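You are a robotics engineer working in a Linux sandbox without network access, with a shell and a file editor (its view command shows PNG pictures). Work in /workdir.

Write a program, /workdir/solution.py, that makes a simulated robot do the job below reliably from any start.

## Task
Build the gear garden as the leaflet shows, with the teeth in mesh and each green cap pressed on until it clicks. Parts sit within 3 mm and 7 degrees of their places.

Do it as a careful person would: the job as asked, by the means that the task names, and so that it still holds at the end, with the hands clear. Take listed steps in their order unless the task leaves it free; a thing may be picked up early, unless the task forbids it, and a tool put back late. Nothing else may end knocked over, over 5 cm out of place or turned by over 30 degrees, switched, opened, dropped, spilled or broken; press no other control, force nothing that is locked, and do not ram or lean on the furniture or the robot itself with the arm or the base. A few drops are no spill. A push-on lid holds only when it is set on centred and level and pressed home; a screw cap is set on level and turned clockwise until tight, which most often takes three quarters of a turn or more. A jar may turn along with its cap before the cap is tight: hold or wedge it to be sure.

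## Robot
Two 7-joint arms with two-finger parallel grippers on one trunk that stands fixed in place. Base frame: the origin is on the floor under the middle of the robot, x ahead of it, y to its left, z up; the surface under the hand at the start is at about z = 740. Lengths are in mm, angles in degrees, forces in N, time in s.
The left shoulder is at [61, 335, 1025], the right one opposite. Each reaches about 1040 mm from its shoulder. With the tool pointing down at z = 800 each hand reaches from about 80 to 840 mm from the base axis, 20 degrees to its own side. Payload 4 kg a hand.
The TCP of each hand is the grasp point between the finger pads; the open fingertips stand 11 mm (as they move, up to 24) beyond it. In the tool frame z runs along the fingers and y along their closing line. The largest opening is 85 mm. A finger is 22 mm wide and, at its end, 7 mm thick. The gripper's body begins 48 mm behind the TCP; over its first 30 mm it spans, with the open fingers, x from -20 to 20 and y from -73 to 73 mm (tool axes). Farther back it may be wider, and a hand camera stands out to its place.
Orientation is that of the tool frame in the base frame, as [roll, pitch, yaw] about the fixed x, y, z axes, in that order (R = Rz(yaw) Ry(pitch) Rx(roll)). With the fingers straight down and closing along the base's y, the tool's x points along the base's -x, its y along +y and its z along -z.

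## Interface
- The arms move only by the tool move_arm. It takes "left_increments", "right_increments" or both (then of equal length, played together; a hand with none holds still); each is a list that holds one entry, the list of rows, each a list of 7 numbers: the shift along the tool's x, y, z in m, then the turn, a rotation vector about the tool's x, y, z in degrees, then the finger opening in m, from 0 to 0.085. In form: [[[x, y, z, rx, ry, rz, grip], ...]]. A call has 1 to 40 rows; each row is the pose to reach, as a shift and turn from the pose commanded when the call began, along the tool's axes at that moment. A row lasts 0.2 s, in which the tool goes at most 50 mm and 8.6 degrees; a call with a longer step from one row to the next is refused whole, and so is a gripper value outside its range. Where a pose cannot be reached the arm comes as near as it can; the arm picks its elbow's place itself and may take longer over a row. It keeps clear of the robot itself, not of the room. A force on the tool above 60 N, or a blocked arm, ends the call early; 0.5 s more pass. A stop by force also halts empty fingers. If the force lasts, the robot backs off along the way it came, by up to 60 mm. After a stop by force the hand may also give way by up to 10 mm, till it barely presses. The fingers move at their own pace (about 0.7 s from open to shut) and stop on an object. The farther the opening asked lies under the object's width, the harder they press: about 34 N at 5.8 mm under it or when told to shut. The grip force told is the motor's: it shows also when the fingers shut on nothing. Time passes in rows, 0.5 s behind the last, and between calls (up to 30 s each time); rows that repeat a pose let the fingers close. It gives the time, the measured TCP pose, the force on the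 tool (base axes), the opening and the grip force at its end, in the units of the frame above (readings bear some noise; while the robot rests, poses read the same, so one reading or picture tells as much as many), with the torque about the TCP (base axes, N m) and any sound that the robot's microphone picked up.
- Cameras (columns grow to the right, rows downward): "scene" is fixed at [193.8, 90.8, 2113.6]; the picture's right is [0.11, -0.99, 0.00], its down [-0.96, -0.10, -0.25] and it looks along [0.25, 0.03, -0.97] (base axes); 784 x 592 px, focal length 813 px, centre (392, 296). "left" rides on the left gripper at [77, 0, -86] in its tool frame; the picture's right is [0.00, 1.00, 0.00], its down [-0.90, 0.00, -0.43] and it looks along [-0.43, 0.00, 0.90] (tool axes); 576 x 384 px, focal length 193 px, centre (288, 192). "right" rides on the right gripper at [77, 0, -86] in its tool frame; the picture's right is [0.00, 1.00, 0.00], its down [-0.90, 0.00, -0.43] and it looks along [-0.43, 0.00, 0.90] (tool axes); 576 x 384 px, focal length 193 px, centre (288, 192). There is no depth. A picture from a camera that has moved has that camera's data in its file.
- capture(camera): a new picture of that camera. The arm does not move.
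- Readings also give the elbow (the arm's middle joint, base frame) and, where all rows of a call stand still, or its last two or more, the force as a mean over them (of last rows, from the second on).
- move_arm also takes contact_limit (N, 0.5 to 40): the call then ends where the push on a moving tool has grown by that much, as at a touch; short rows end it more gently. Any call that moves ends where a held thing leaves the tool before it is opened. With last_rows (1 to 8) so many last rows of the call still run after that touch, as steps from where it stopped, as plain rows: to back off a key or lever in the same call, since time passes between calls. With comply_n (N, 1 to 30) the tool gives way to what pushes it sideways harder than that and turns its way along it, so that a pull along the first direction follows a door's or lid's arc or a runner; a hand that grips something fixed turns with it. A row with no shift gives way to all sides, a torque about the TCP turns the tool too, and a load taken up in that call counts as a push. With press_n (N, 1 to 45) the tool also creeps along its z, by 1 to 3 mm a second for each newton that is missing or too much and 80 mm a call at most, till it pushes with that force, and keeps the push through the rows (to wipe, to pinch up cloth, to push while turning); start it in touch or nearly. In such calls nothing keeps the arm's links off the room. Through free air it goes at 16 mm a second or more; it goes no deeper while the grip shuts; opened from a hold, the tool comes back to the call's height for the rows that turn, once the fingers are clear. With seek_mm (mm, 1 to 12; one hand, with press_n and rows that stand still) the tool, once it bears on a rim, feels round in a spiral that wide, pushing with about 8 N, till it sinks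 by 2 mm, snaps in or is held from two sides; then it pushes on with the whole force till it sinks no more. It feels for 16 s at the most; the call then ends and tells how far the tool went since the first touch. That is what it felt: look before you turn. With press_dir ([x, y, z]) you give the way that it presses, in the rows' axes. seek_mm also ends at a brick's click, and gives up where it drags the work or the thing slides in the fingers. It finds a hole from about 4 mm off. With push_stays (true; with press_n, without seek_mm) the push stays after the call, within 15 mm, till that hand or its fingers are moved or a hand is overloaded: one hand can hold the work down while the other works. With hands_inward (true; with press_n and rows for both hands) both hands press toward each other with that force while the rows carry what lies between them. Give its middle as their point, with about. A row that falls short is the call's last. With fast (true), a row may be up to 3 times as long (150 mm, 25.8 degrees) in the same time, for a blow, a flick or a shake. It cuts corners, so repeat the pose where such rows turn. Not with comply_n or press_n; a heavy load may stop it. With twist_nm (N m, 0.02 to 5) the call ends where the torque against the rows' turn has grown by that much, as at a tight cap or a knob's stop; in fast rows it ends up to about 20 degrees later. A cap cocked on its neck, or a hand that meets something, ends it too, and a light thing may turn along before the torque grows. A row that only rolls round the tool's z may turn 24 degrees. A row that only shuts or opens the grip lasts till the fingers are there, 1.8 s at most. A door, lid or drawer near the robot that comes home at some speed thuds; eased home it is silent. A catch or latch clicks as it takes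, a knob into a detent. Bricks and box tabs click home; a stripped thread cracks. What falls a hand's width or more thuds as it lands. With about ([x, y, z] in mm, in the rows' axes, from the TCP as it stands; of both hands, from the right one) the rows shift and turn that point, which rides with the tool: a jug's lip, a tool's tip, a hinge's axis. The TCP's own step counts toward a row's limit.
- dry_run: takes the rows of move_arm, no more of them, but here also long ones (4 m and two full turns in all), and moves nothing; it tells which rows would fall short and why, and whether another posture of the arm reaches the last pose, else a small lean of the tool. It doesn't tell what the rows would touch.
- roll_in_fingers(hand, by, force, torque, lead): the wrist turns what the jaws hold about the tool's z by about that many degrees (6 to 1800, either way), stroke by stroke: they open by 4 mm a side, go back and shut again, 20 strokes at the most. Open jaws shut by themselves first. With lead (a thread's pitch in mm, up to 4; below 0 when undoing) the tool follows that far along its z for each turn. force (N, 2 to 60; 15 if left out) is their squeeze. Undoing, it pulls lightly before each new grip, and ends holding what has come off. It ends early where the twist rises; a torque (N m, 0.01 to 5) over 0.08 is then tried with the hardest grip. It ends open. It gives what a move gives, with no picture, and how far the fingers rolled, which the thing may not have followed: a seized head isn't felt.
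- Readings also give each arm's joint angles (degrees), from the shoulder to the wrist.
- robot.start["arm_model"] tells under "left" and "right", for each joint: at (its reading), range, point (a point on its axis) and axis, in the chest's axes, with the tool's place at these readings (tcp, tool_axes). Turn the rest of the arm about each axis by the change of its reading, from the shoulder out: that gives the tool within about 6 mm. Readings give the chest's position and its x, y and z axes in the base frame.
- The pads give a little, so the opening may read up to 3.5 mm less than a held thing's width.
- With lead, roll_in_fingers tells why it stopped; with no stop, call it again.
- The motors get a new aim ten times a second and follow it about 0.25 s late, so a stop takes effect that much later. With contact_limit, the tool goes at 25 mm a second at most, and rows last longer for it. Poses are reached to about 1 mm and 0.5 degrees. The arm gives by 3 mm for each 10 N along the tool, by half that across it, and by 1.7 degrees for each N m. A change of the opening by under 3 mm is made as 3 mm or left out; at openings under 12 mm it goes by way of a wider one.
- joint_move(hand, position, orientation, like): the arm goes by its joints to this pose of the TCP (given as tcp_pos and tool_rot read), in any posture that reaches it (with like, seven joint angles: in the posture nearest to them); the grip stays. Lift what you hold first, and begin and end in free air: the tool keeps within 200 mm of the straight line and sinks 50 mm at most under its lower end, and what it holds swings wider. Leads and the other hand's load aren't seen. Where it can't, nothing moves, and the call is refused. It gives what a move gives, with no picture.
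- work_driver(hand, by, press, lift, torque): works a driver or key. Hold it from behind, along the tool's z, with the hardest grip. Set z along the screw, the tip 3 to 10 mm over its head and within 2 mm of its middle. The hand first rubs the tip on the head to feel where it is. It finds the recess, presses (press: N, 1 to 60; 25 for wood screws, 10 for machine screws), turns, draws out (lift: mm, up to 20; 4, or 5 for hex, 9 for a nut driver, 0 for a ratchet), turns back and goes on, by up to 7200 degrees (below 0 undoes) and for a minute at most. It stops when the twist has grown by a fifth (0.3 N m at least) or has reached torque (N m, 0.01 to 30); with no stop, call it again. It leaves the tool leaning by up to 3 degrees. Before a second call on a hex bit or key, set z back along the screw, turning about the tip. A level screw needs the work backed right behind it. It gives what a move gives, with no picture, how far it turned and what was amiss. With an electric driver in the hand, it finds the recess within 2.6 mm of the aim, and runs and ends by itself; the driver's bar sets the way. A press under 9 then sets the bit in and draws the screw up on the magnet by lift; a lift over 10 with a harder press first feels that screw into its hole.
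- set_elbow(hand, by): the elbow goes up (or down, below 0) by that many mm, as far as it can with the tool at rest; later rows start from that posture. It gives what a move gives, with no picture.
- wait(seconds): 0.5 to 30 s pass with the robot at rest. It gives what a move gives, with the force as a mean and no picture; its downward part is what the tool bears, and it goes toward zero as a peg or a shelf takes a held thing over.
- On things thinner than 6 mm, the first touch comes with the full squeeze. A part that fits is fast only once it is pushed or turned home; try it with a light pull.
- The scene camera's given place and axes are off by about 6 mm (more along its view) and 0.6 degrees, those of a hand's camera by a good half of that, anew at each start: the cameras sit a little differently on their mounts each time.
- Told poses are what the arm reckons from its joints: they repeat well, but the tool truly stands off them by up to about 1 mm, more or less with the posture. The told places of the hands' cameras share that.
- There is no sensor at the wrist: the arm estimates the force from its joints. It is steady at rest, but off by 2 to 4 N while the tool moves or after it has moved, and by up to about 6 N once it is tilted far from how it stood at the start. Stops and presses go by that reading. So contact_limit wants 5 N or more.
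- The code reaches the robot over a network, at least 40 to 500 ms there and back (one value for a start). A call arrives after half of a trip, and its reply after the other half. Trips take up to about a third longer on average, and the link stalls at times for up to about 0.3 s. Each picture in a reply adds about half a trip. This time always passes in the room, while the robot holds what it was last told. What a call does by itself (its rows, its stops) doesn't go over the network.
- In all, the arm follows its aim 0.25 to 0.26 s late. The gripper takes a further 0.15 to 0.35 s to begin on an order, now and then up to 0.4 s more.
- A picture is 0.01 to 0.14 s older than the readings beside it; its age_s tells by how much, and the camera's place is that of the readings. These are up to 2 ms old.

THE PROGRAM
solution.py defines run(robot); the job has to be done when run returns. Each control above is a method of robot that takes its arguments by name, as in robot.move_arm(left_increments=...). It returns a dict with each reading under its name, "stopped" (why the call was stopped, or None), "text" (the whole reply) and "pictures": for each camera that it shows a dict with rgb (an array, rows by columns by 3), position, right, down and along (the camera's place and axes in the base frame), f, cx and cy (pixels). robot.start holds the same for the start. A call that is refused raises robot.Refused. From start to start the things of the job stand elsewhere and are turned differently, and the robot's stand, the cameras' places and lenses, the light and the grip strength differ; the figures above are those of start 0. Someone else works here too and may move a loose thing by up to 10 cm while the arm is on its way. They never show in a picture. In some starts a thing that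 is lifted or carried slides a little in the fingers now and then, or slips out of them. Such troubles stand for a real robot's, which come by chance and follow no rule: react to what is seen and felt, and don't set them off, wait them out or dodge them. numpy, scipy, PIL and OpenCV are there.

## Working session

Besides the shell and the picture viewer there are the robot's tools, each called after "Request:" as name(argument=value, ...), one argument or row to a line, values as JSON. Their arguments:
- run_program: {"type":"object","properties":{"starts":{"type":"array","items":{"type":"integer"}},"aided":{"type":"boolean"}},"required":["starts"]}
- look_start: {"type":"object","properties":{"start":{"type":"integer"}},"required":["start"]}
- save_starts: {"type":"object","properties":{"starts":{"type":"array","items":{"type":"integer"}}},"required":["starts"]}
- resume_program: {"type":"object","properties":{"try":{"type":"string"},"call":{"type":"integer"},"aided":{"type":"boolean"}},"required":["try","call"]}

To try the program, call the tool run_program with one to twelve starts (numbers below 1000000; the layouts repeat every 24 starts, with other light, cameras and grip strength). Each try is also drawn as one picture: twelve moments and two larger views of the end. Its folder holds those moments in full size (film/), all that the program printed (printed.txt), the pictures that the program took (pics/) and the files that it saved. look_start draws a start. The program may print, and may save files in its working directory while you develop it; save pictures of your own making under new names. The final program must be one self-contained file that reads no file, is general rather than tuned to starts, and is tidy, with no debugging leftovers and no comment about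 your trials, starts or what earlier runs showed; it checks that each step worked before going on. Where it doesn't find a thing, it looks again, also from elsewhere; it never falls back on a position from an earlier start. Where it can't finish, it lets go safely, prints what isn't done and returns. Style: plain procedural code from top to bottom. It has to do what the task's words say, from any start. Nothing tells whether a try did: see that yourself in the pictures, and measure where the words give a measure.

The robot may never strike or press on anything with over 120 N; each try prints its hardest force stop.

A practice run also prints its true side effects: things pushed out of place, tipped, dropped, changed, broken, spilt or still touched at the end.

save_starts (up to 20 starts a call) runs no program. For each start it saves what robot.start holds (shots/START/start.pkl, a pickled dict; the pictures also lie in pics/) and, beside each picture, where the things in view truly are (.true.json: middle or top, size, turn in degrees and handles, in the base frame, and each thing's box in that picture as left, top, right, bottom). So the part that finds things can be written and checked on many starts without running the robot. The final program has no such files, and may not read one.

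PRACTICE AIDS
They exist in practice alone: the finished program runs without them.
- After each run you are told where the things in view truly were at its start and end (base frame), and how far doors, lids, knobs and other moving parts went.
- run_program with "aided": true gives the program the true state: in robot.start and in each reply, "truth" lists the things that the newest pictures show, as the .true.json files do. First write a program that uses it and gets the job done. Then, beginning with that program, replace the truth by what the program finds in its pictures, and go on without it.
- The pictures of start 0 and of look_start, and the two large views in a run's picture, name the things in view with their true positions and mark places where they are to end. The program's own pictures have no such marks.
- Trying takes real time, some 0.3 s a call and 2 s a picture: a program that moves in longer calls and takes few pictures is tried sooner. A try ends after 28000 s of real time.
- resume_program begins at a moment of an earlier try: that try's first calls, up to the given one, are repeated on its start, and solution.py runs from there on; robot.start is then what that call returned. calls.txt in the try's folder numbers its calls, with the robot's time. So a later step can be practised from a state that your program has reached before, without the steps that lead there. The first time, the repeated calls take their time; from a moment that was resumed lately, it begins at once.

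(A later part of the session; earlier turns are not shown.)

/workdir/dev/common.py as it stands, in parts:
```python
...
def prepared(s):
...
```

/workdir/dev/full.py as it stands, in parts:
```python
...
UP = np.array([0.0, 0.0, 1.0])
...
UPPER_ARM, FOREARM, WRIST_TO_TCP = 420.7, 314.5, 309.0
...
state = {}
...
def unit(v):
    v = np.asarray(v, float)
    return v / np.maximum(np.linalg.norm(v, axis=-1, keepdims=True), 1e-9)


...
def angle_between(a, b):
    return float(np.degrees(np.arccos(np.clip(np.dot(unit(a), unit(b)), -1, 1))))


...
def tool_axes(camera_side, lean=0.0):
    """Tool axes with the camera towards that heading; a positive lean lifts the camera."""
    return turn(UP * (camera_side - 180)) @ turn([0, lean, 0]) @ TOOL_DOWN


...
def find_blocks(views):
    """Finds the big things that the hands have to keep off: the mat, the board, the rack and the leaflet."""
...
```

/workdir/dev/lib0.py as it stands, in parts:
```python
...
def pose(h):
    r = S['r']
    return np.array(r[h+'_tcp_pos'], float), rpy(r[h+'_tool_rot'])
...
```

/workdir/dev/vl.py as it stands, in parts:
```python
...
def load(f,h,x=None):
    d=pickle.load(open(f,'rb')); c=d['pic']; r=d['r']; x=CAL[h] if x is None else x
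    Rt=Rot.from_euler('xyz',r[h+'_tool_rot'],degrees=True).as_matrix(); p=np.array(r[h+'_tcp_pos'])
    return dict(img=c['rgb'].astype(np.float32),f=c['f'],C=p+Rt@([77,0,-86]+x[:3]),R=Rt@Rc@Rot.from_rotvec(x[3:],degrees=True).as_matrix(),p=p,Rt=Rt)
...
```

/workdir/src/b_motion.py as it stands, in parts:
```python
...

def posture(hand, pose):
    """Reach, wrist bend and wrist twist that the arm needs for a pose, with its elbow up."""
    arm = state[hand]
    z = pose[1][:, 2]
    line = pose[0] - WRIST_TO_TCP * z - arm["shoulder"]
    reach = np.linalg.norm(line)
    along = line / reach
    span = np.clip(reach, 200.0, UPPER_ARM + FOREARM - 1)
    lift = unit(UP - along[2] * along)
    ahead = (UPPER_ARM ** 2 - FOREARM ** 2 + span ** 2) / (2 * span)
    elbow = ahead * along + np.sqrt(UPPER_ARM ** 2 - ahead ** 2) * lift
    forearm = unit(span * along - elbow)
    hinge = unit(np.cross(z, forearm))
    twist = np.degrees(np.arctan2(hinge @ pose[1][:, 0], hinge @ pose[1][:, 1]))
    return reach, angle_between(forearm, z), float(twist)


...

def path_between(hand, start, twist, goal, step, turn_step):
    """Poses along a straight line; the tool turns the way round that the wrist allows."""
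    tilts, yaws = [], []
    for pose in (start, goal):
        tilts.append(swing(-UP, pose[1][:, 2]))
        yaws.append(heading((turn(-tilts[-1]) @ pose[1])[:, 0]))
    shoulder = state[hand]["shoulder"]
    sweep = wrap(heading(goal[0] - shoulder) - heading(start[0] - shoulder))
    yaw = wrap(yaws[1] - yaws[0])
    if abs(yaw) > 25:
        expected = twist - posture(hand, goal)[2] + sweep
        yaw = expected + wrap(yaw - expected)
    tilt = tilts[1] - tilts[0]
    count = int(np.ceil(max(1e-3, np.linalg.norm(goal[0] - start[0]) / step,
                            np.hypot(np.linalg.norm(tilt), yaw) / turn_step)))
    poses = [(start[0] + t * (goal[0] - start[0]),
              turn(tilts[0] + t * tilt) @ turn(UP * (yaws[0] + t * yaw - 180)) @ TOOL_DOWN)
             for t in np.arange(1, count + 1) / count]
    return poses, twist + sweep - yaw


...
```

```bash
cd /workdir && cat dev/e5.py dev/e4.py dev/e6.py dev/truth.py dev/mont.py; python dev/truth.py | head -150
```

```text
import pickle
def run(robot):
    LOG=open('log.txt','w')
    def log(*a): print(*a,file=LOG,flush=True)
    np.set_printoptions(precision=2,suppress=True,linewidth=220)
    begin(robot); out=[]; T=[]
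    def shot(h,key):
        c=robot.capture(camera=h); T[:]=c['truth']; v=make_view(h,c['pictures'][h],measured(h),gap_of(h))
        out.append(dict(key=key,hand=h,pic=dict(rgb=v['rgb'],f=v['f'],cx=288.,cy=192.),tool=v['tool'],gap=v['gap'])); return v
    def near(p): return min(T,key=lambda t:np.linalg.norm(np.array(t['centre'])-p))
    def rep(tag):
        r=state['reply']; log(len(out),tag,np.array(r['left_tcp_pos']),'F',np.array(r['left_force']),'gap',r['left_finger_gap'],r['left_gripper_force'],(r['stopped'] or '')[:50],[l for l in r['text'].split('\n') if 'heard' in l or 'since' in l])
    for h in HANDS: reset_posture(h)
    h='left'
    move(h,camera_pose([620,120,740],0,15,400)); board=find_board(shot(h,'over'),771.)
    holes=hole_places(board); sh=state[h]['shoulder']; mid=holes[1:5].mean(0); az=heading(mid-sh); views=[]
    for side,lean,height in ((0,10,190),(65,0,150),(125,0,150),(60,25,150),(0,-15,150),(-60,25,150),(-65,0,150),(-125,0,150)):
        p=camera_pose(mid,az+side,lean,height,ahead=height*np.tan(np.radians(18-lean)))
        move(h,p); views.append(shot(h,'cal'))
    board=calibrate(h,views,board); holes=hole_places(board); log(board,state[h]['mount'])
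    dz=board[0][2]-771
    def go(p,side,high,**k):
        R=tool_axes(side)
        if state[h]['aim'][0][2]<high-1: move(h,raised(state[h]['aim'],high-state[h]['aim'][0][2]))
        move(h,(np.array([p[0],p[1],high]),R),**k); return R
    def pick(p,tipz,width,side=0,squeeze=0):
        R=go(p,side,865,grip=width+16); shot(h,'above'); t=near([*p,760]); p=t['centre']; log('pick',t['name'],p,t['yaw'])
        g=np.array([p[0],p[1],tipz+dz+tip_depth(width)])
        move(h,(g+[0,0,30],R),(g,R)); shot(h,'around'); set_grip(h,squeeze); rep('gripped'); shot(h,'gripped')
        move(h,(g+[0,0,20],R),(np.array([*g[:2],865]),R)); rep('lifted'); shot(h,'lifted'); return t
    def down(p,z0,z1,side=0,high=865,**kw):
        R=go(p,side,high); move(h,(np.array([p[0],p[1],z0+dz]),R)); log('   xy off',measured(h)[0][:2]-p[:2])
        send(h,[(np.array([p[0],p[1],z+dz]),R) for z in np.arange(z0-2,z1-.1,-2)],False,**kw); rep('down'); shot(h,'down')
    def leave(gap):
        set_grip(h,gap); rep('open'); shot(h,'open'); move(h,raised(state[h]['aim'],50)); shot(h,'left'); log([(t['name'],t['centre'],t['yaw'],t['tilt']) for t in T if abs(t['centre'][0]-595)<80 and abs(t['centre'][1]-165)<140])
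    def press(n,rows=8,**kw):
        send(h,[state[h]['aim']]*rows,False,press_n=n,**kw); rep('press %s %s'%(n,kw))
    try:
        for p,z,k in (([495,-78],749,1),([428,-68],740,0),([484,-145],749,2)):
            pick(p,z+21,12); down(holes[k],771+45.5+4,771+45.5-18,contact_limit=6)
            if measured(h)[0][2]>810: press(10,seek_mm=3)
            leave(28)
        y=pick([741,359],749+13.5,24,squeeze=22.5)
        for off in ([0,2.2,0],[0,1.2,0],[2.2,0,0],[1.2,0,0],[-1.2,0,0],[0,0,0]):
            log('offset',off); down(holes[1]+off,807+13.5+24.3+3,775+13.5+24.3-3,contact_limit=5,high=850)
        if measured(h)[0][2]>820: press(6,seek_mm=3)
        leave(36); y=near([*holes[1][:2],787])
        r=pick([596,482],749+13.5,24,side=-79,squeeze=22.5)
        line=heading(holes[0]-holes[1]); phase=wrap(y['yaw']-line,45)
        want=line+180+15-phase*8/12; side=wrap(want-r['yaw']-79,30); log('mesh side',side)
        for extra in (15,7,0):
            down(holes[0],807+13.5+24.3+3,775+13.5+24.3-3,side=side+extra,contact_limit=5,high=865 if extra==15 else 850)
        leave(36)
        pick([640,-56],749+4,20)
        for off in ([0,2.2,0],[0,1.2,0],[2.2,0,0],[1.2,0,0],[0,0,0]):
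            log('offset',off); down(holes[1]+off,807+4+24.3+3,799+4+24.3-3,contact_limit=5,high=865 if off[1]>2 else 840)
        for n in (10,15,20,25,30,35,40,45): press(n,5); shot(h,'press'); log(near([*holes[1][:2],810])['centre'])
        leave(35)
    except Exception as e: print(repr(e))
    out.append(dict(mount=state[h]['mount'],board=board,start={k:v for k,v in robot.start.items() if k not in('pictures',)}))
    pickle.dump(out,open('shots.pkl','wb'))
import pickle
def run(robot):
    LOG=open('log.txt','w')
    begin(robot); out=dict(start={k:v for k,v in robot.start.items() if k not in('pictures',)},over=[],cal=[],survey=[])
    def shot(h,key):
        v=take_view(h); out[key].append(dict(hand=h,pic=dict(rgb=v['rgb'],f=v['f'],cx=288.,cy=192.),tool=v['tool'],gap=v['gap']))
        print(key,h,np.round(v['tool'][0]),np.round(posture(h,v['tool'])),state['reply'][h+'_joint angles'],file=LOG,flush=True)
        return v
    park={h:rest_pose(h) for h in HANDS}
    for h in HANDS: print('reset',h,reset_posture(h),state['reply'][h+'_joint angles'],state['reply']['time'],state['reply']['stopped'],file=LOG)
    views=[]
    for y in (120,330):
        move('left',camera_pose([620,y,740],0,15,400)); views.append(shot('left','over'))
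    board=find_board(views,771.); out['board']=board
    holes=hole_places(board)
    for h in HANDS:
        sh=state[h]['shoulder']; mid=holes[1:5].mean(0) if h=='left' else holes[4:].mean(0)
        az=heading(mid-sh)
        for side,lean,height in ((0,10,190),(65,0,150),(125,0,150),(60,25,150),(0,28,150),(0,-15,150),(-60,25,150),(-65,0,150),(-125,0,150)):
            for back in range(0,200,10):
                p=camera_pose(mid-back*level(az),az+side,lean,height,ahead=height*np.tan(np.radians(18-lean)))
                if posture(h,p)[0]<700: break
            move(h,p); shot(h,'cal')
        up=raised(state[h]['aim'],60); move(h,up)
        ys=board[0][1]+np.array([410,290,170,50,-70] if h=='left' else [-190,-300,-410])
        for i,y in enumerate(ys):
            for x in (450,590,730)[::1 if i%2 else -1]:
                for lean in range(10,45,5):
                    az=heading(np.array([x,y,0])-sh)
                    p=camera_pose([x,y,740],az,lean,215)
                    if posture(h,p)[0]<715: break
                move(h,p); shot(h,'survey')
        move(h,raised(state[h]['aim'],60),park[h])
    out['scene']=robot.capture(camera='scene'); out['truth']=out['scene'].get('truth'); out['scene']=out['scene']['pictures']['scene']
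    pickle.dump(out,open('data.pkl','wb'))

def run(robot):
    LOG=open('log.txt','w')
    def log(*a,**k): print(*a,file=LOG,flush=True,**k)
    np.set_printoptions(precision=2,suppress=True,linewidth=220)
    begin(robot)
    T={t['name']:t for t in robot.start['truth']}
    for h in HANDS: reset_posture(h)
    h='left'
    def test(asks,openby):
        o=[]
        for a in asks:
            r=set_grip(h,a); heard=[l for l in r['text'].split('\n') if 'heard' in l]
            o.append('%.1f>%.1f %.1fN%s'%(a,r[h+'_finger_gap'],r[h+'_gripper_force'],heard or ''))
            set_grip(h,openby)
        return ' | '.join(o)
    for name,N in (('pink gear',10),('yellow gear',8),('purple gear',12),('blue gear',10)):
        t=T.get(name)
        if not t or t['tilt']>2: continue
        foot=t['foot_top_z'][0]; c=np.array([*t['centre'][:2],foot])
        def at(side,z,w): return (c+[0,0,z+tip_depth(w)],tool_axes(side))
        if posture(h,at(0,70,24))[0]>722: log(name,'far'); continue
        tip=2.5*N+4; log(name,t['yaw'])
        move(h,at(0,70,24),grip=min(85,2*tip+12))
        for mode,off,w in (('two teeth',180/N,2*tip*np.cos(np.pi/N)+1),('one tooth',0,2*tip)):
            side=wrap(t['yaw']+off+90,360/N)
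            move(h,at(side,30,w),at(side,2,w)); log('  ',mode,round(side),test([w-1,w-2,w-4,w-6,0] if off else [w-1,w-2,w-4],min(85,w+10)))
            move(h,at(side,30,w))
        if name!='blue gear':
          set_grip(h,32)
          for side,z in ((0,13.5),(12,13.5),(25,13.5),(45,13.5),(90,13.5),(0,16),(0,19)):
            move(h,at(side,z,24)); log('   hub',side,z,test([21.5],32))
        move(h,at(0,70,24))
import json,sys
for s in range(24):
    T={}
    for c in ('scene','left','right'):
        for t in json.load(open(f'shots/{s}/pics/000_{c}.true.json'))['things']:
            T[(t['name'],tuple(t['centre']))]=t
    print('---',s)
    out={}
    for k in sorted(T):
        t=T[k]
        out.setdefault(t['name'],[]).append('%d,%d,%d y%d t%d'%(*t['centre'],t['yaw'],t['tilt']))
    print(' | '.join(n.replace(' gear','').replace('wooden ','').replace('axle cap','cap')+': '+'; '.join(v) for n,v in out.items()))
import sys,cv2,numpy as np
# usage: mont.py out cols scale files...
out,cols,k=sys.argv[1],int(sys.argv[2]),float(sys.argv[3])
ims=[]
for f in sys.argv[4:]:
    im=cv2.imread(f); im=cv2.resize(im,None,fx=k,fy=k,interpolation=cv2.INTER_CUBIC if k>=1 else cv2.INTER_AREA)
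    cv2.putText(im,f.split('/')[-1],(5,15),0,.5,(255,0,255),1); ims.append(im)
H=max(i.shape[0] for i in ims);W=max(i.shape[1] for i in ims)
ims=[cv2.copyMakeBorder(i,0,H-i.shape[0],0,W-i.shape[1],0) for i in ims]
while len(ims)%cols: ims.append(ims[0]*0)
cv2.imwrite(out,np.vstack([np.hstack(ims[i:i+cols]) for i in range(0,len(ims),cols)]))
--- 0
cap: 690,-59,757 y-36 t0; 713,37,757 y-146 t0; 750,53,757 y-85 t0 | blue: 464,420,756 y54 t18 | daisy disc: 763,-95,765 y-90 t0 | orange: 366,160,752 y-141 t0 | pink: 773,232,761 y-117 t0 | purple: 763,398,761 y103 t0 | red: 631,475,770 y-90 t0 | axle: 415,-84,748 y11 t99; 441,-70,748 y175 t99; 485,-193,774 y83 t0; 525,-5,774 y16 t0; 628,-105,757 y54 t100; 704,-128,774 y-110 t0 | yellow: 638,364,761 y35 t0
--- 1
cap: 610,-193,757 y61 t0; 747,96,757 y-80 t0; 773,220,757 y-10 t0 | blue: 412,429,748 y-1 t0 | daisy disc: 763,-95,765 y-90 t0 | orange: 404,332,752 y18 t0 | pink: 738,380,761 y-168 t0 | purple: 776,464,761 y7 t0 | red: 631,475,770 y-90 t0 | axle: 449,-81,765 y-161 t0; 459,-136,765 y-134 t0; 488,-67,774 y-13 t0; 666,-260,748 y46 t100; 749,51,774 y144 t0; 770,-189,774 y-28 t0 | yellow: 515,391,761 y-157 t0
--- 2
cap: 702,-80,757 y-46 t0; 748,97,757 y-11 t0; 753,-147,757 y-124 t0 | blue: 549,442,757 y153 t0 | daisy disc: 763,-95,765 y-90 t0 | orange: 395,235,752 y-24 t0 | pink: 631,380,761 y-5 t0 | purple: 756,446,761 y94 t0 | red: 645,493,770 y83 t0 | axle: 445,-80,765 y-164 t0; 453,-121,765 y1 t0; 487,-17,774 y179 t0; 492,-103,774 y178 t0; 510,-182,763 y-31 t65; 697,-121,774 y-27 t0 | yellow: 750,267,761 y54 t0
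--- 3
cap: 618,-153,757 y85 t0; 754,-11,757 y-171 t0; 766,-209,750 y4 t88 | blue: 775,362,757 y-35 t0 | daisy disc: 763,-95,765 y-90 t0 | orange: 449,267,757 y-108 t13 | pink: 640,439,761 y6 t0 | purple: 731,516,761 y34 t0 | red: 474,481,770 y-103 t0 | axle: 423,-93,765 y25 t0; 434,-161,765 y148 t0; 450,-19,765 y-77 t0; 523,-52,781 y-90 t0; 580,-252,748 y17 t100; 711,-191,774 y-159 t0 | yellow: 752,138,761 y-93 t0
--- 4
cap: 480,-193,757 y-97 t0; 649,-176,757 y-155 t0; 656,-79,757 y-51 t0 | blue: 509,473,757 y-8 t0 | daisy disc: 763,-95,765 y-90 t0 | orange: 561,359,761 y95 t0 | pink: 755,337,761 y152 t0 | purple: 771,495,761 y-82 t0 | red: 631,475,770 y-90 t0 | axle: 472,-72,774 y149 t0; 522,-3,763 y108 t64; 579,-244,748 y-167 t99; 702,-112,774 y-5 t0; 709,244,774 y77 t0; 763,25,774 y151 t0 | yellow: 755,109,761 y61 t0
--- 5
cap: 628,-74,757 y-1 t0; 651,-153,757 y21 t0; 746,-170,757 y61 t0 | blue: 414,394,748 y-101 t0 | daisy disc: 763,-95,765 y-90 t0 | orange: 457,272,758 y-21 t17 | pink: 765,316,761 y-42 t0 | purple: 730,538,759 y-156 t12 | red: 547,505,770 y-117 t0 | axle: 448,-6,765 y70 t0; 457,-159,765 y86 t0; 471,-65,774 y-32 t0; 523,-97,781 y-90 t0; 670,-256,748 y9 t100; 741,45,774 y102 t0 | yellow: 716,409,761 y164 t0
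--- 6
cap: 640,-56,757 y128 t0; 692,-155,757 y46 t0; 734,102,757 y-86 t0 | blue: 416,462,748 y57 t0 | daisy disc: 763,-95,765 y-90 t0 | orange: 453,310,757 y150 t15 | pink: 631,380,761 y-5 t0 | purple: 750,505,761 y171 t0 | red: 596,482,770 y-79 t0 | axle: 428,-68,765 y131 t0; 484,-145,774 y163 t0; 495,-78,774 y11 t0; 624,-154,774 y153 t0; 669,-9,774 y-51 t0; 736,45,774 y-46 t0 | yellow: 741,359,761 y142 t0
--- 7
cap: 473,-15,757 y-85 t0; 615,-210,750 y6 t88; 689,-107,757 y19 t0 | blue: 452,457,754 y-97 t12 | daisy disc: 763,-95,765 y-90 t0 | orange: 375,345,752 y178 t0 | pink: 570,422,761 y-13 t0 | purple: 766,491,761 y149 t0 | red: 763,342,770 y-48 t0 | axle: 430,-6,765 y94 t0; 431,-161,765 y-30 t0; 483,-98,774 y54 t0; 523,-52,781 y-90 t0; 551,-14,774 y-66 t0; 742,-5,774 y-122 t0 | yellow: 715,157,761 y-91 t0
--- 8
cap: 491,-6,757 y-153 t0; 628,-12,757 y-77 t0; 749,-154,757 y124 t0 | blue: 452,396,754 y-7 t12 | daisy disc: 763,-95,765 y-90 t0 | orange: 424,209,752 y56 t0 | pink: 431,505,752 y127 t0 | purple: 765,524,761 y-153 t0 | red: 629,491,770 y176 t0 | axle: 436,-177,765 y-91 t0; 450,-48,765 y74 t0; 523,-97,781 y-90 t0; 547,-181,774 y51 t0; 621,-97,774 y176 t0; 754,145,774 y-13 t0 | yellow: 764,374,761 y-32 t0
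--- 9
cap: 621,-40,757 y-36 t0; 725,215,757 y37 t0; 778,-84,757 y-35 t0 | blue: 623,483,757 y143 t0 | daisy disc: 763,5,765 y-90 t0 | orange: 453,349,757 y-67 t15 | pink: 769,314,761 y123 t0 | purple: 691,607,761 y-168 t0 | red: 497,605,770 y106 t0 | axle: 446,43,765 y-58 t0; 454,27,753 y160 t116; 519,87,774 y-77 t0; 628,82,757 y-104 t100; 650,73,774 y103 t0; 755,59,774 y134 t0 | yellow: 756,466,761 y156 t0
--- 10
cap: 457,-237,750 y90 t90; 730,-6,757 y-21 t0; 766,-204,757 y170 t0 | blue: 533,342,757 y68 t0 | daisy disc: 763,-145,765 y-90 t0 | orange: 411,127,752 y35 t0 | pink: 626,307,761 y-86 t0 | purple: 772,382,761 y110 t0 | red: 631,425,770 y-90 t0 | axle: 425,-93,765 y-60 t0; 426,-134,765 y-115 t0; 565,-231,763 y-163 t65; 606,-136,774 y-117 t0; 703,-254,765 y147 t0; 739,-66,774 y37 t0 | yellow: 758,162,761 y92 t0
--- 11
cap: 617,-138,757 y93 t0; 726,-38,757 y0 t0; 743,46,757 y85 t0 | blue: 708,383,757 y102 t0 | daisy disc: 763,-95,765 y-90 t0 | orange: 419,294,752 y-126 t0 | pink: 380,391,752 y-136 t0 | purple: 729,475,761 y-22 t0 | red: 626,458,770 y177 t0 | axle: 403,-18,748 y108 t99; 479,-100,774 y-78 t0; 609,-176,774 y48 t0; 689,-118,774 y-5 t0; 712,-194,774 y-73 t0; 744,145,774 y170 t0 | yellow: 599,373,761 y-108 t0
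--- 12
cap: 488,-5,757 y-92 t0; 760,-29,757 y-110 t0; 776,138,757 y-41 t0 | blue: 521,497,757 y-30 t0 | daisy disc: 763,-95,765 y-90 t0 | orange: 454,376,758 y88 t15 | pink: 352,495,752 y176 t0 | purple: 726,491,761 y162 t0 | red: 631,475,770 y-90 t0 | axle: 409,-102,748 y-93 t100; 523,-52,781 y-90 t0; 686,-94,774 y166 t0; 686,-28,774 y-111 t0; 703,-250,748 y47 t100; 774,-182,774 y143 t0 | yellow: 759,376,761 y43 t0
--- 13
cap: 686,-92,757 y-58 t0; 686,36,757 y-135 t0; 705,-15,757 y-115 t0 | blue: 455,542,754 y158 t13 | daisy disc: 763,-45,765 y-90 t0 | orange: 450,302,757 y-110 t14 | pink: 751,348,761 y-43 t0 | purple: 669,441,761 y93 t0 | red: 631,525,770 y-90 t0 | axle: 426,-22,765 y123 t0; 445,34,765 y42 t0; 456,-74,765 y86 t0; 534,43,757 y7 t100; 635,-1,774 y-105 t0; 746,20,774 y-23 t0 | yellow: 735,246,761 y166 t0
--- 14
cap: 631,-84,757 y36 t0; 715,-132,757 y147 t0; 737,-188,757 y156 t0 | blue: 698,360,757 y104 t0 | daisy disc: 763,-95,765 y-90 t0 | orange: 455,261,758 y128 t16 | pink: 756,187,761 y-155 t0 | purple: 762,507,761 y-97 t0 | red: 658,505,770 y-79 t0 | axle: 426,-43,765 y-112 t0; 444,-202,765 y-101 t0; 445,-167,765 y-174 t0; 459,-17,754 y56 t118; 608,-200,765 y-163 t0; 728,6,774 y-45 t0 | yellow: 587,368,761 y175 t0
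--- 15
cap: 621,-175,757 y105 t0; 693,-101,757 y-117 t0; 779,178,757 y42 t0 | blue: 441,468,752 y-20 t10 | daisy disc: 763,-95,765 y-90 t0 | orange: 423,199,752 y-135 t0 | pink: 609,381,761 y133 t0 | purple: 750,511,761 y-102 t0 | red: 631,475,770 y-90 t0 | axle: 449,-53,765 y33 t0; 458,-167,765 y-155 t0; 523,-97,781 y-90 t0; 613,-79,774 y6 t0; 622,-28,774 y39 t0; 661,-188,774 y139 t0 | yellow: 708,399,761 y15 t0
--- 16
cap: 646,-154,757 y-133 t0; 704,73,757 y102 t0; 753,224,757 y41 t0 | blue: 632,367,757 y-124 t0 | daisy disc: 763,-95,765 y-90 t0 | orange: 433,181,752 y-92 t0 | pink: 769,163,761 y-85 t0 | purple: 736,333,761 y164 t0 | red: 612,475,770 y-170 t0 | axle: 446,-43,765 y9 t0; 480,-90,774 y178 t0; 636,-4,774 y2 t0; 713,17,774 y114 t0; 746,-261,748 y-136 t100; 771,-157,774 y-12 t0 | yellow: 456,466,758 y-103 t17
--- 17
cap: 358,-137,748 y23 t0; 710,42,757 y-79 t0; 730,163,757 y30 t0 | blue: 756,289,757 y-48 t0 | daisy disc: 763,-95,765 y-90 t0 | orange: 527,365,761 y-149 t0 | pink: 623,412,761 y-92 t0 | purple: 494,447,761 y-90 t0 | red: 607,509,770 y88 t0 | axle: 456,-109,765 y13 t0; 495,-24,774 y25 t0; 525,-259,748 y10 t100; 600,-250,748 y177 t100; 629,-108,757 y91 t100; 758,79,774 y-140 t0 | yellow: 729,380,761 y-73 t0
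--- 18
cap: 541,-210,750 y-33 t90; 701,-209,748 y-128 t0; 702,-58,757 y158 t0 | blue: 409,467,748 y170 t0 | daisy disc: 763,-95,765 y-90 t0 | orange: 457,370,758 y174 t17 | pink: 631,380,761 y-5 t0 | purple: 763,532,760 y109 t14 | red: 606,492,770 y-130 t0 | axle: 443,-109,765 y71 t0; 474,-35,774 y-19 t0; 624,-154,774 y-58 t0; 730,51,774 y121 t0; 739,130,774 y102 t0; 777,-1,774 y-46 t0 | yellow: 752,438,761 y-15 t0
--- 19
cap: 456,-241,750 y-82 t88; 647,-196,757 y-48 t0; 700,-108,757 y139 t0 | blue: 448,392,753 y11 t11 | daisy disc: 763,-145,765 y-90 t0 | orange: 395,290,752 y-44 t0 | pink: 747,215,761 y-43 t0 | purple: 732,465,761 y-125 t0 | red: 580,308,770 y93 t0 | axle: 426,-56,765 y-103 t0; 444,-140,748 y-179 t100; 465,-145,754 y-70 t118; 583,-54,763 y-177 t66; 743,-82,774 y0 t0; 774,17,774 y-21 t0 | yellow: 671,324,761 y13 t0
--- 20
cap: 674,-222,757 y1 t0; 721,32,757 y9 t0; 770,-43,757 y148 t0 | blue: 642,361,757 y-87 t0 | daisy disc: 763,-145,765 y-90 t0 | orange: 492,316,761 y-47 t0 | pink: 748,164,761 y124 t0 | purple: 766,455,761 y97 t0 | red: 627,452,770 y-15 t0 | axle: 438,-105,765 y-15 t0; 443,-241,765 y36 t0; 488,-191,774 y108 t0; 523,-102,781 y-90 t0; 715,-217,774 y29 t0; 721,-55,774 y16 t0 | yellow: 482,420,761 y-102 t0
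--- 21
cap: 654,-50,757 y90 t0; 690,-107,757 y-62 t0; 740,5,757 y58 t0 | blue: 451,408,754 y-106 t12 | daisy disc: 763,-95,765 y-90 t0 | orange: 420,316,752 y-59 t0 | pink: 631,380,761 y-5 t0 | purple: 727,507,761 y-102 t0 | red: 631,475,770 y-90 t0 | axle: 409,-74,748 y-135 t100; 452,-18,765 y-38 t0; 527,-21,774 y29 t0; 686,-254,748 y3 t100; 718,141,774 y-112 t0; 739,76,774 y-41 t0 | yellow: 747,291,761 y-139 t0
--- 22
cap: 572,-191,757 y-171 t0; 753,162,757 y-37 t0; 768,99,757 y143 t0 | blue: 738,228,757 y-67 t0 | daisy disc: 763,-95,765 y-90 t0 | orange: 484,378,761 y164 t0 | pink: 428,465,752 y-146 t0 | purple: 714,414,761 y-90 t0 | red: 704,524,770 y-123 t0 | axle: 419,-95,748 y-95 t100; 459,-22,765 y-99 t0; 601,-140,774 y139 t0; 703,1,774 y6 t0; 716,-194,774 y-35 t0; 770,-200,765 y52 t0 | yellow: 763,328,761 y68 t0
--- 23
cap: 388,-4,748 y-16 t0; 692,-31,757 y21 t0; 767,165,757 y-62 t0 | blue: 401,397,748 y-69 t0 | daisy disc: 763,-95,765 y-90 t0 | orange: 456,224,758 y6 t17 | pink: 775,300,761 y-68 t0 | purple: 740,538,759 y118 t12 | red: 602,484,770 y149 t0 | axle: 426,-97,765 y128 t0; 453,-198,765 y64 t0; 523,-97,781 y-90 t0; 540,-203,765 y-2 t0; 545,-15,774 y102 t0; 605,-184,774 y-62 t0 | yellow: 707,419,761 y-98 t0
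```

View /workdir/start0/pics/000_scene.png

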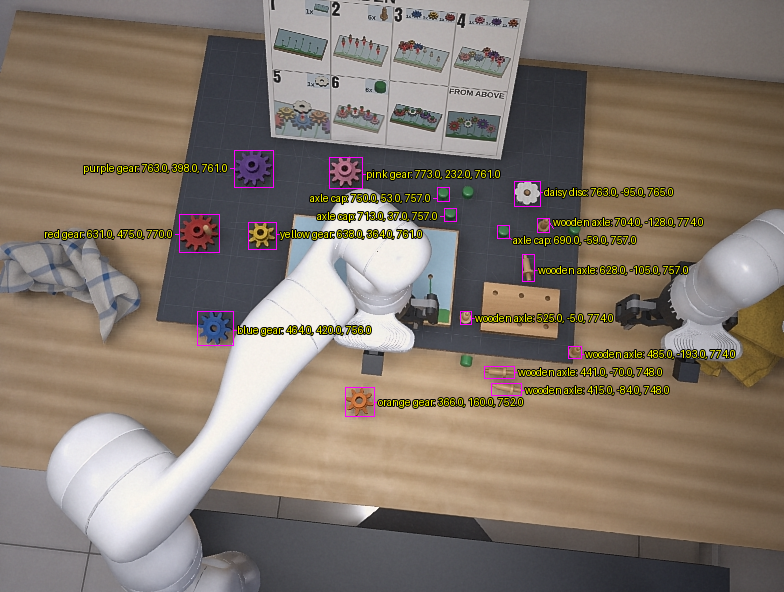

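View /workdir/dev/sheet0.png

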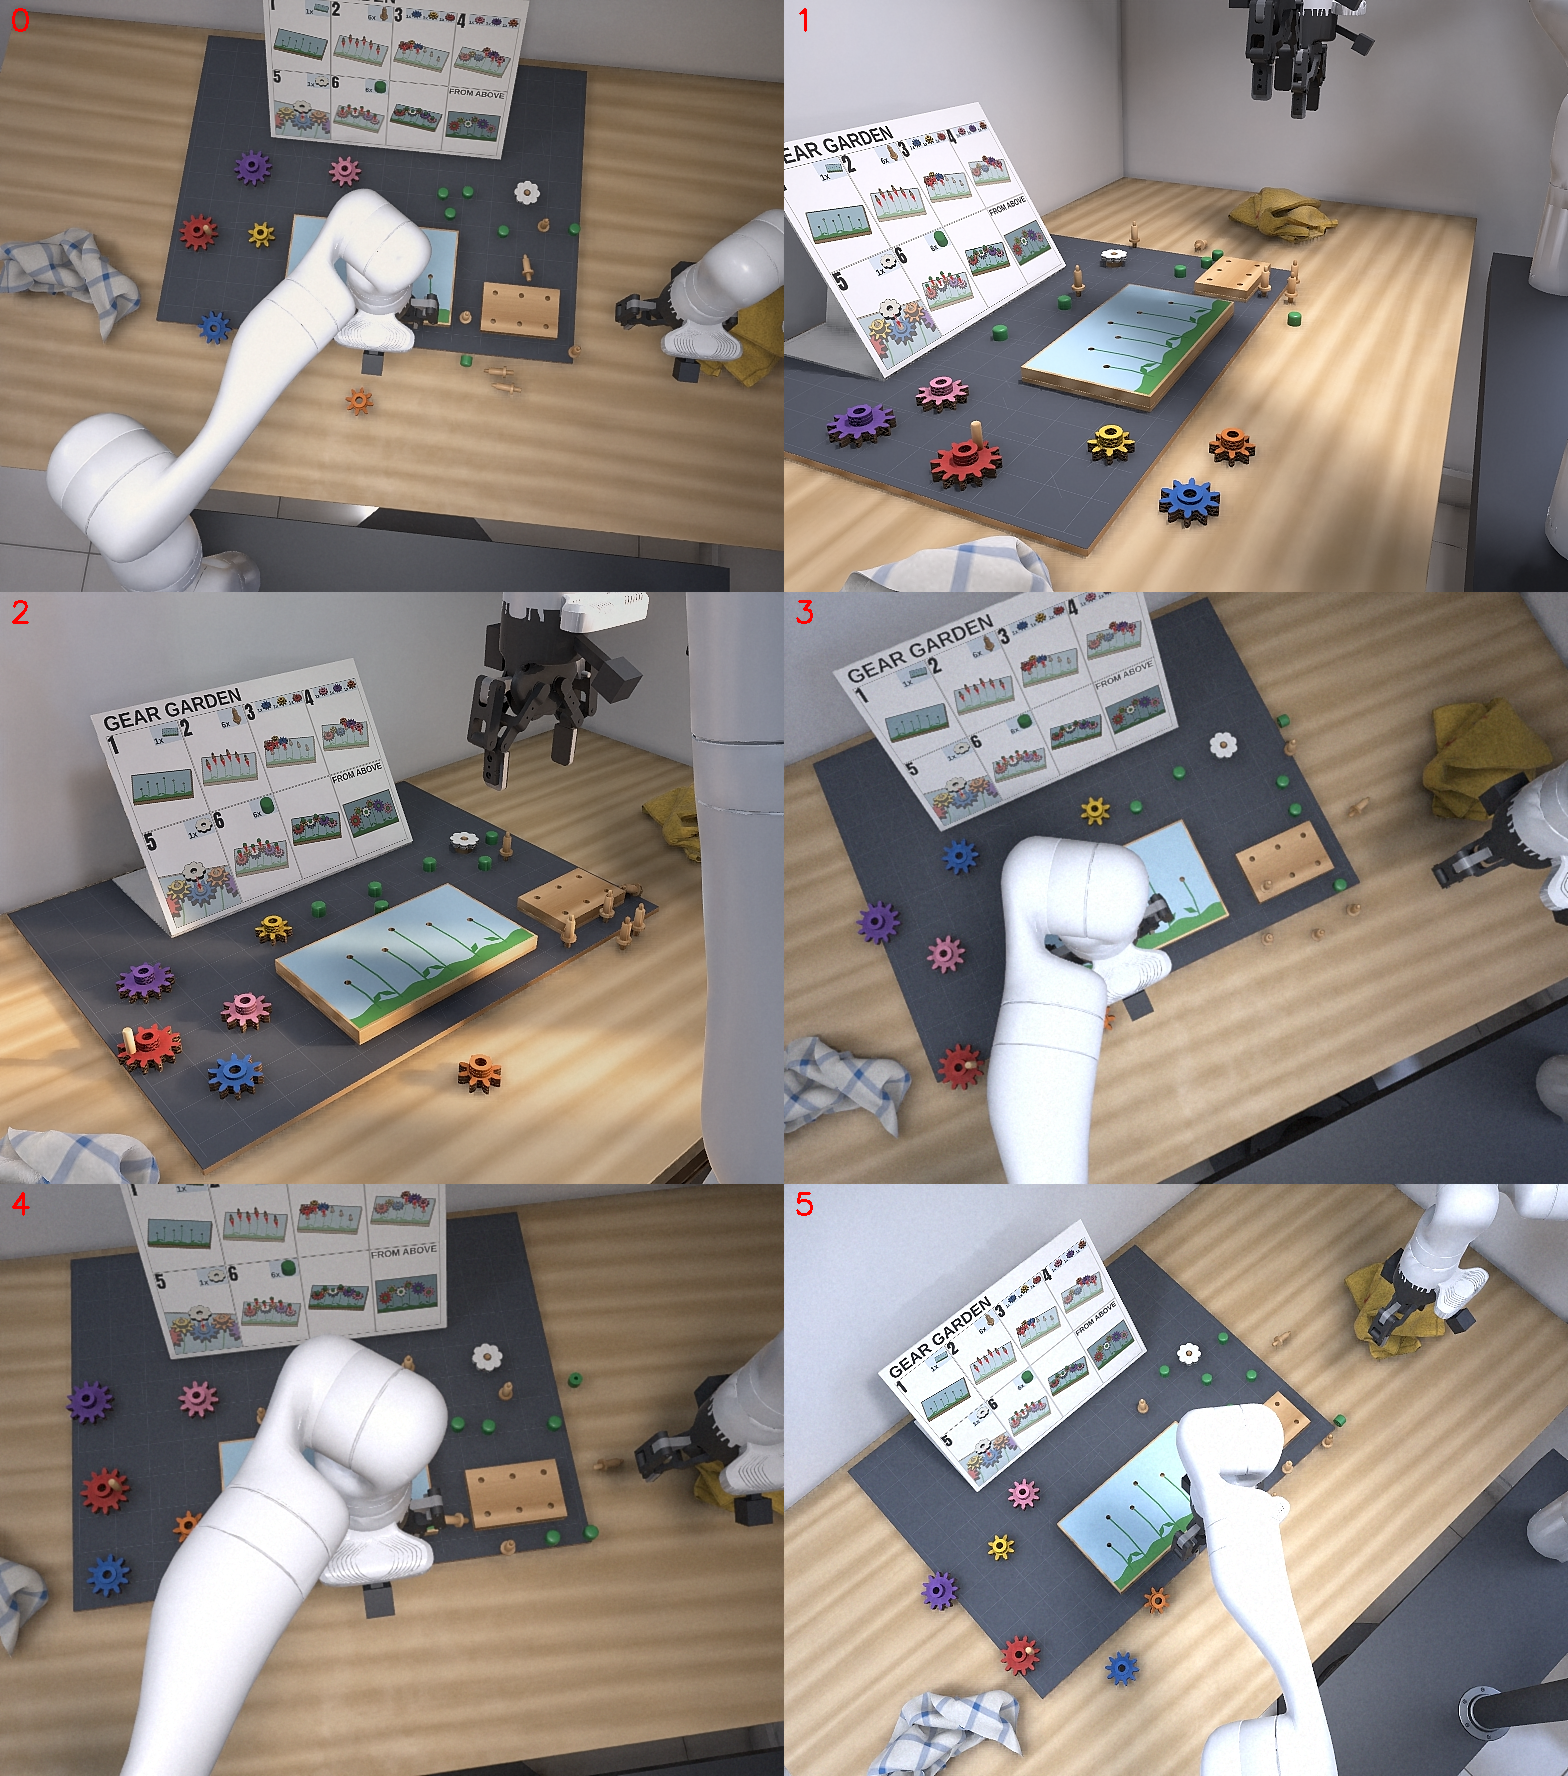

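```bash
cd /workdir && grep -rh "dry_run" runs/*/calls.txt | head -3; grep -rh -i "short\|posture" runs/*/printed.txt runs/*/log.txt 2>/dev/null | head -8; cat runs/013_start6/log.txt | cut -c1-200 | tail -50; python -c "import numpy,scipy,cv2,sys;print(numpy.__version__,scipy.__version__,cv2.__version__,sys.version)"; python - <<'E'
import json
d=json.load(open('/workdir/shots/0/pics/000_scene.true.json'))
print(d.keys()); print(d['things'][0]); print([t['name'] for t in d['things']])
E
```

```text
56 75.3 s dry_run
{'stopped': None, 'text': 'left hand would fall short: row 2, 3 (row 2: joint 6 at its end (1 is at the shoulder); short by 2.0 mm and 24.0 degrees; no clear posture reaches the last pose from here)', 'left hand would fall short': 'row 2, 3 (row 2: joint 6 at its end (1 is at the shoulder); short by 2.0 mm and 24.0 degrees; no clear posture reaches the last pose from here)', 'pictures': {}}
    raise Trouble("the %s hand fell short of its goal" % hand)
<run_path>.Trouble: the right hand fell short of its goal
    raise Trouble("the %s hand fell short of its goal" % hand)
<run_path>.Trouble: the left hand fell short of its goal
    raise Trouble("the %s hand fell short of its goal" % hand)
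<run_path>.Trouble: the left hand fell short of its goal
    raise Trouble("the %s hand fell short of its goal" % hand)
40 open [623.5 235.5 809.3] F [1.1 0.  2.7] gap 36.0 0.1  []
[('wooden axle', [624.0, 236.0, 783.0], 14.0, 0), ('wooden axle', [585.0, 268.0, 783.0], 132.0, 0), ('yellow gear', [624.0, 236.0, 787.0], 135.0, 0), ('wooden axle', [608.0, 192.0, 783.0], 163.0, 0)]
pick red gear [596.0, 482.0, 770.0] -79.0
44 gripped [596.  482.1 786.1] F [0.8 0.5 1.6] gap 23.1 2.2  []
45 lifted [596.4 481.9 864.8] F [ 0.8 -0.8  1. ] gap 23.1 2.9  []
mesh side 7.922332518390078
   xy off [-0.26  0.15]
46 down [584.4 268.7 820.4] F [0.2 0.  2.2] gap 23.6 3.5 stopped in row 17 (left hand): the force on the to []
   xy off [0.44 0.05]
47 down [584.6 267.9 810.6] F [ 1.2 -0.6  3.8] gap 23.1 3.0  []
   xy off [-0.36  0.35]
48 down [584.6 267.6 810.4] F [-0.4 -0.9  4.6] gap 23.1 2.8  []
49 open [584.8 267.6 809.5] F [ 0.9 -0.3  2. ] gap 36.0 0.0  []
[('wooden axle', [624.0, 236.0, 783.0], 13.0, 0), ('red gear', [586.0, 268.0, 796.0], 8.0, 0), ('wooden axle', [585.0, 268.0, 783.0], 136.0, 0), ('yellow gear', [625.0, 235.0, 787.0], 131.0, 0), ('woo
pick axle cap [640.0, -56.0, 757.0] 128.0
53 gripped [640.  -56.1 778.1] F [ 0.4 -0.7  1.3] gap 20.1 26.9  []
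54 lifted [640.1 -55.9 865.9] F [ 0.7 -0.4  1.4] gap 20.1 26.9  []
offset [0, 2.2, 0]
   xy off [-0.    0.41]
55 down [624.  236.6 837.1] F [ 0.4 -0.4  1.8] gap 20.1 26.6 stopped in row 4 (left hand): the force on the too []
offset [0, 1.2, 0]
   xy off [0.3  0.61]
56 down [623.2 236.  836.8] F [ 1.4 -0.5  2.1] gap 20.1 26.2 stopped in row 4 (left hand): the force on the too []
offset [2.2, 0, 0]
   xy off [-0.    0.21]
57 down [625.8 235.1 837.4] F [ 0.7 -0.6  2.9] gap 20.1 26.7 stopped in row 4 (left hand): the force on the too []
offset [1.2, 0, 0]
   xy off [ 0.1  -0.09]
58 down [624.7 234.5 830.4] F [ 0.5 -0.9  1.9] gap 20.1 27.1 stopped in row 7 (left hand): the force on the too []
offset [0, 0, 0]
   xy off [-0.3  -0.49]
59 down [624.1 234.5 830.7] F [0.1 0.5 1.4] gap 20.1 26.8 stopped in row 7 (left hand): the force on the too []
60 press 10 {} [624.9 234.3 830. ] F [-0.5  1.  10.7] gap 20.1 26.9  []
[625.0, 235.0, 810.0]
61 press 15 {} [625.9 234.8 826.4] F [-0.8  0.8 12.3] gap 19.6 26.8  []
[626.0, 235.0, 810.0]
62 press 20 {} [626.2 234.6 821.9] F [-1.   1.5 18.5] gap 19.6 26.6  ['heard: snap']
[626.0, 235.0, 808.0]
63 press 25 {} [626.6 234.5 821.8] F [-3.5  1.  26.2] gap 19.6 26.4  []
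[626.0, 235.0, 808.0]
64 press 30 {} [626.6 234.4 821.7] F [-3.9  1.1 30.4] gap 19.6 26.6  []
[626.0, 235.0, 808.0]
65 press 35 {} [626.9 234.3 821.7] F [-5.4  1.4 34.4] gap 19.6 26.6  []
[626.0, 235.0, 808.0]
66 press 40 {} [627.3 234.3 821.4] F [-7.4  1.8 40.6] gap 19.6 26.5  []
[627.0, 235.0, 808.0]
67 press 45 {} [627.8 234.4 821.1] F [-9.   2.1 45.2] gap 19.6 26.5  []
[627.0, 235.0, 808.0]
68 open [628.8 234.5 823.4] F [ 1.9 -0.4  1.1] gap 35.2 0.0  ['heard: pop']
[('wooden axle', [624.0, 235.0, 783.0], 12.0, 0), ('red gear', [586.0, 268.0, 796.0], 8.0, 0), ('wooden axle', [586.0, 268.0, 783.0], 136.0, 0), ('yellow gear', [624.0, 235.0, 787.0], 130.0, 0), ('woo
2.3.5 1.16.1 4.12.0 3.13.15 (main, Aug  5 2026, 12:25:43) [GCC 15.3.0]
dict_keys(['time_s', 'things'])
{'name': 'wooden axle', 'centre': [415.0, -84.0, 748.0], 'size': [20.0, 20.0, 50.0], 'yaw': 11.0, 'tilt': 99, 'foot_top_z': [731.0, 766.0], 'box': [491, 383, 521, 395]}
['wooden axle', 'red gear', 'wooden axle', 'yellow gear', 'wooden axle', 'blue gear', 'wooden axle', 'orange gear', 'wooden axle', 'purple gear', 'wooden axle', 'pink gear', 'daisy disc', 'axle cap', 'axle cap', 'axle cap']
```

```bash
cd /workdir && python - <<'E'
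import re
p='src/b_motion.py'; s=open(p).read()
a=s.index('def posture('); b=s.index('def path_between(')
s=s[:a]+'''def posture(hand, poses):
    """Reach, wrist bend and wrist twist that the arm needs for one pose or many, with its elbow up."""
    x, y, z = np.moveaxis(poses[1], -1, 0)
    line = poses[0] - WRIST_TO_TCP * z - state[hand]["shoulder"]
    reach = np.linalg.norm(line, axis=-1)
    along = unit(line)
    span = np.clip(reach, 200.0, UPPER_ARM + FOREARM - 1)[..., None]
    ahead = (UPPER_ARM ** 2 - FOREARM ** 2 + span ** 2) / (2 * span)
    elbow = ahead * along + np.sqrt(UPPER_ARM ** 2 - ahead ** 2) * unit(UP - along[..., 2:] * along)
    forearm = unit(span * along - elbow)
    across, aside, ahead = (np.sum(forearm * axis, -1) for axis in (x, y, z))
    return reach, np.degrees(np.arccos(np.clip(ahead, -1, 1))), np.degrees(np.arctan2(-aside, across))


def strain(hand, poses):
    """Zero for an easy pose, above one for a pose that the arm should not be asked for."""
    reach, bend, twist = posture(hand, poses)
    return np.max([0 * reach, (reach - 690) / 32, (400 - reach) / 90, (bend - 95) / 17, (45 - bend) / 28,
                   (abs(twist) - 110) / 40], 0)


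'''+s[b:]
open(p,'w').write(s)
E
cat > dev/t18.py <<'E'
from common import *
d=prepared(10)
def old(hand, pose):
    arm = state[hand]
    z = pose[1][:, 2]
    line = pose[0] - WRIST_TO_TCP * z - arm["shoulder"]
    reach = np.linalg.norm(line)
    along = line / reach
    span = np.clip(reach, 200.0, UPPER_ARM + FOREARM - 1)
    lift = unit(UP - along[2] * along)
    ahead = (UPPER_ARM ** 2 - FOREARM ** 2 + span ** 2) / (2 * span)
    elbow = ahead * along + np.sqrt(UPPER_ARM ** 2 - ahead ** 2) * lift
    forearm = unit(span * along - elbow)
    hinge = unit(np.cross(z, forearm))
    twist = np.degrees(np.arctan2(hinge @ pose[1][:, 0], hinge @ pose[1][:, 1]))
    return reach, angle_between(forearm, z), float(twist)
for side,lean in((0,0),(60,30),(-100,-30),(150,50)):
    p=(np.array([550,100,800.]),tool_axes(side,lean)); print(np.array(old('left',p)),np.array(posture('left',p)),strain('left',p))
print(d['start']['arm_model']['left']['range'])
find_blocks(d['survey']+d['over'])
for b in state['blocks']: print(b[0].round().tolist(),b[1])
E
cd dev && python t18.py
```

```text
[548.69  49.08 -25.71] [548.69  49.08 -25.71] 0.0
[ 554.19   57.77 -124.39] [ 554.19   57.77 -124.39] 0.35963496804965267
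[604.17  71.34  46.97] [604.17  71.34  46.97] 0.0
[ 778.86  134.54 -175.83] [ 778.86  134.54 -175.83] 2.7767289915775777
[[-175.0, 175.0], [-126.0, 126.0], [-175.0, 175.0], [2.0, 145.0], [-175.0, 175.0], [-117.0, 117.0], [-175.0, 175.0]]
[[675.0, 255.0], [675.0, -25.0], [515.0, -25.0], [515.0, 255.0]] 771.2636767394428
[[469.0, -243.0], [891.0, -243.0], [891.0, 473.0], [469.0, 473.0]] 749.2636767394428
[[505.0, -83.0], [505.0, -213.0], [589.0, -213.0], [589.0, -83.0]] 770.2636767394428
[[831.0, 327.0], [831.0, -99.0], [1099.0, -99.0], [1099.0, 327.0]] 1000.2636767394428
```

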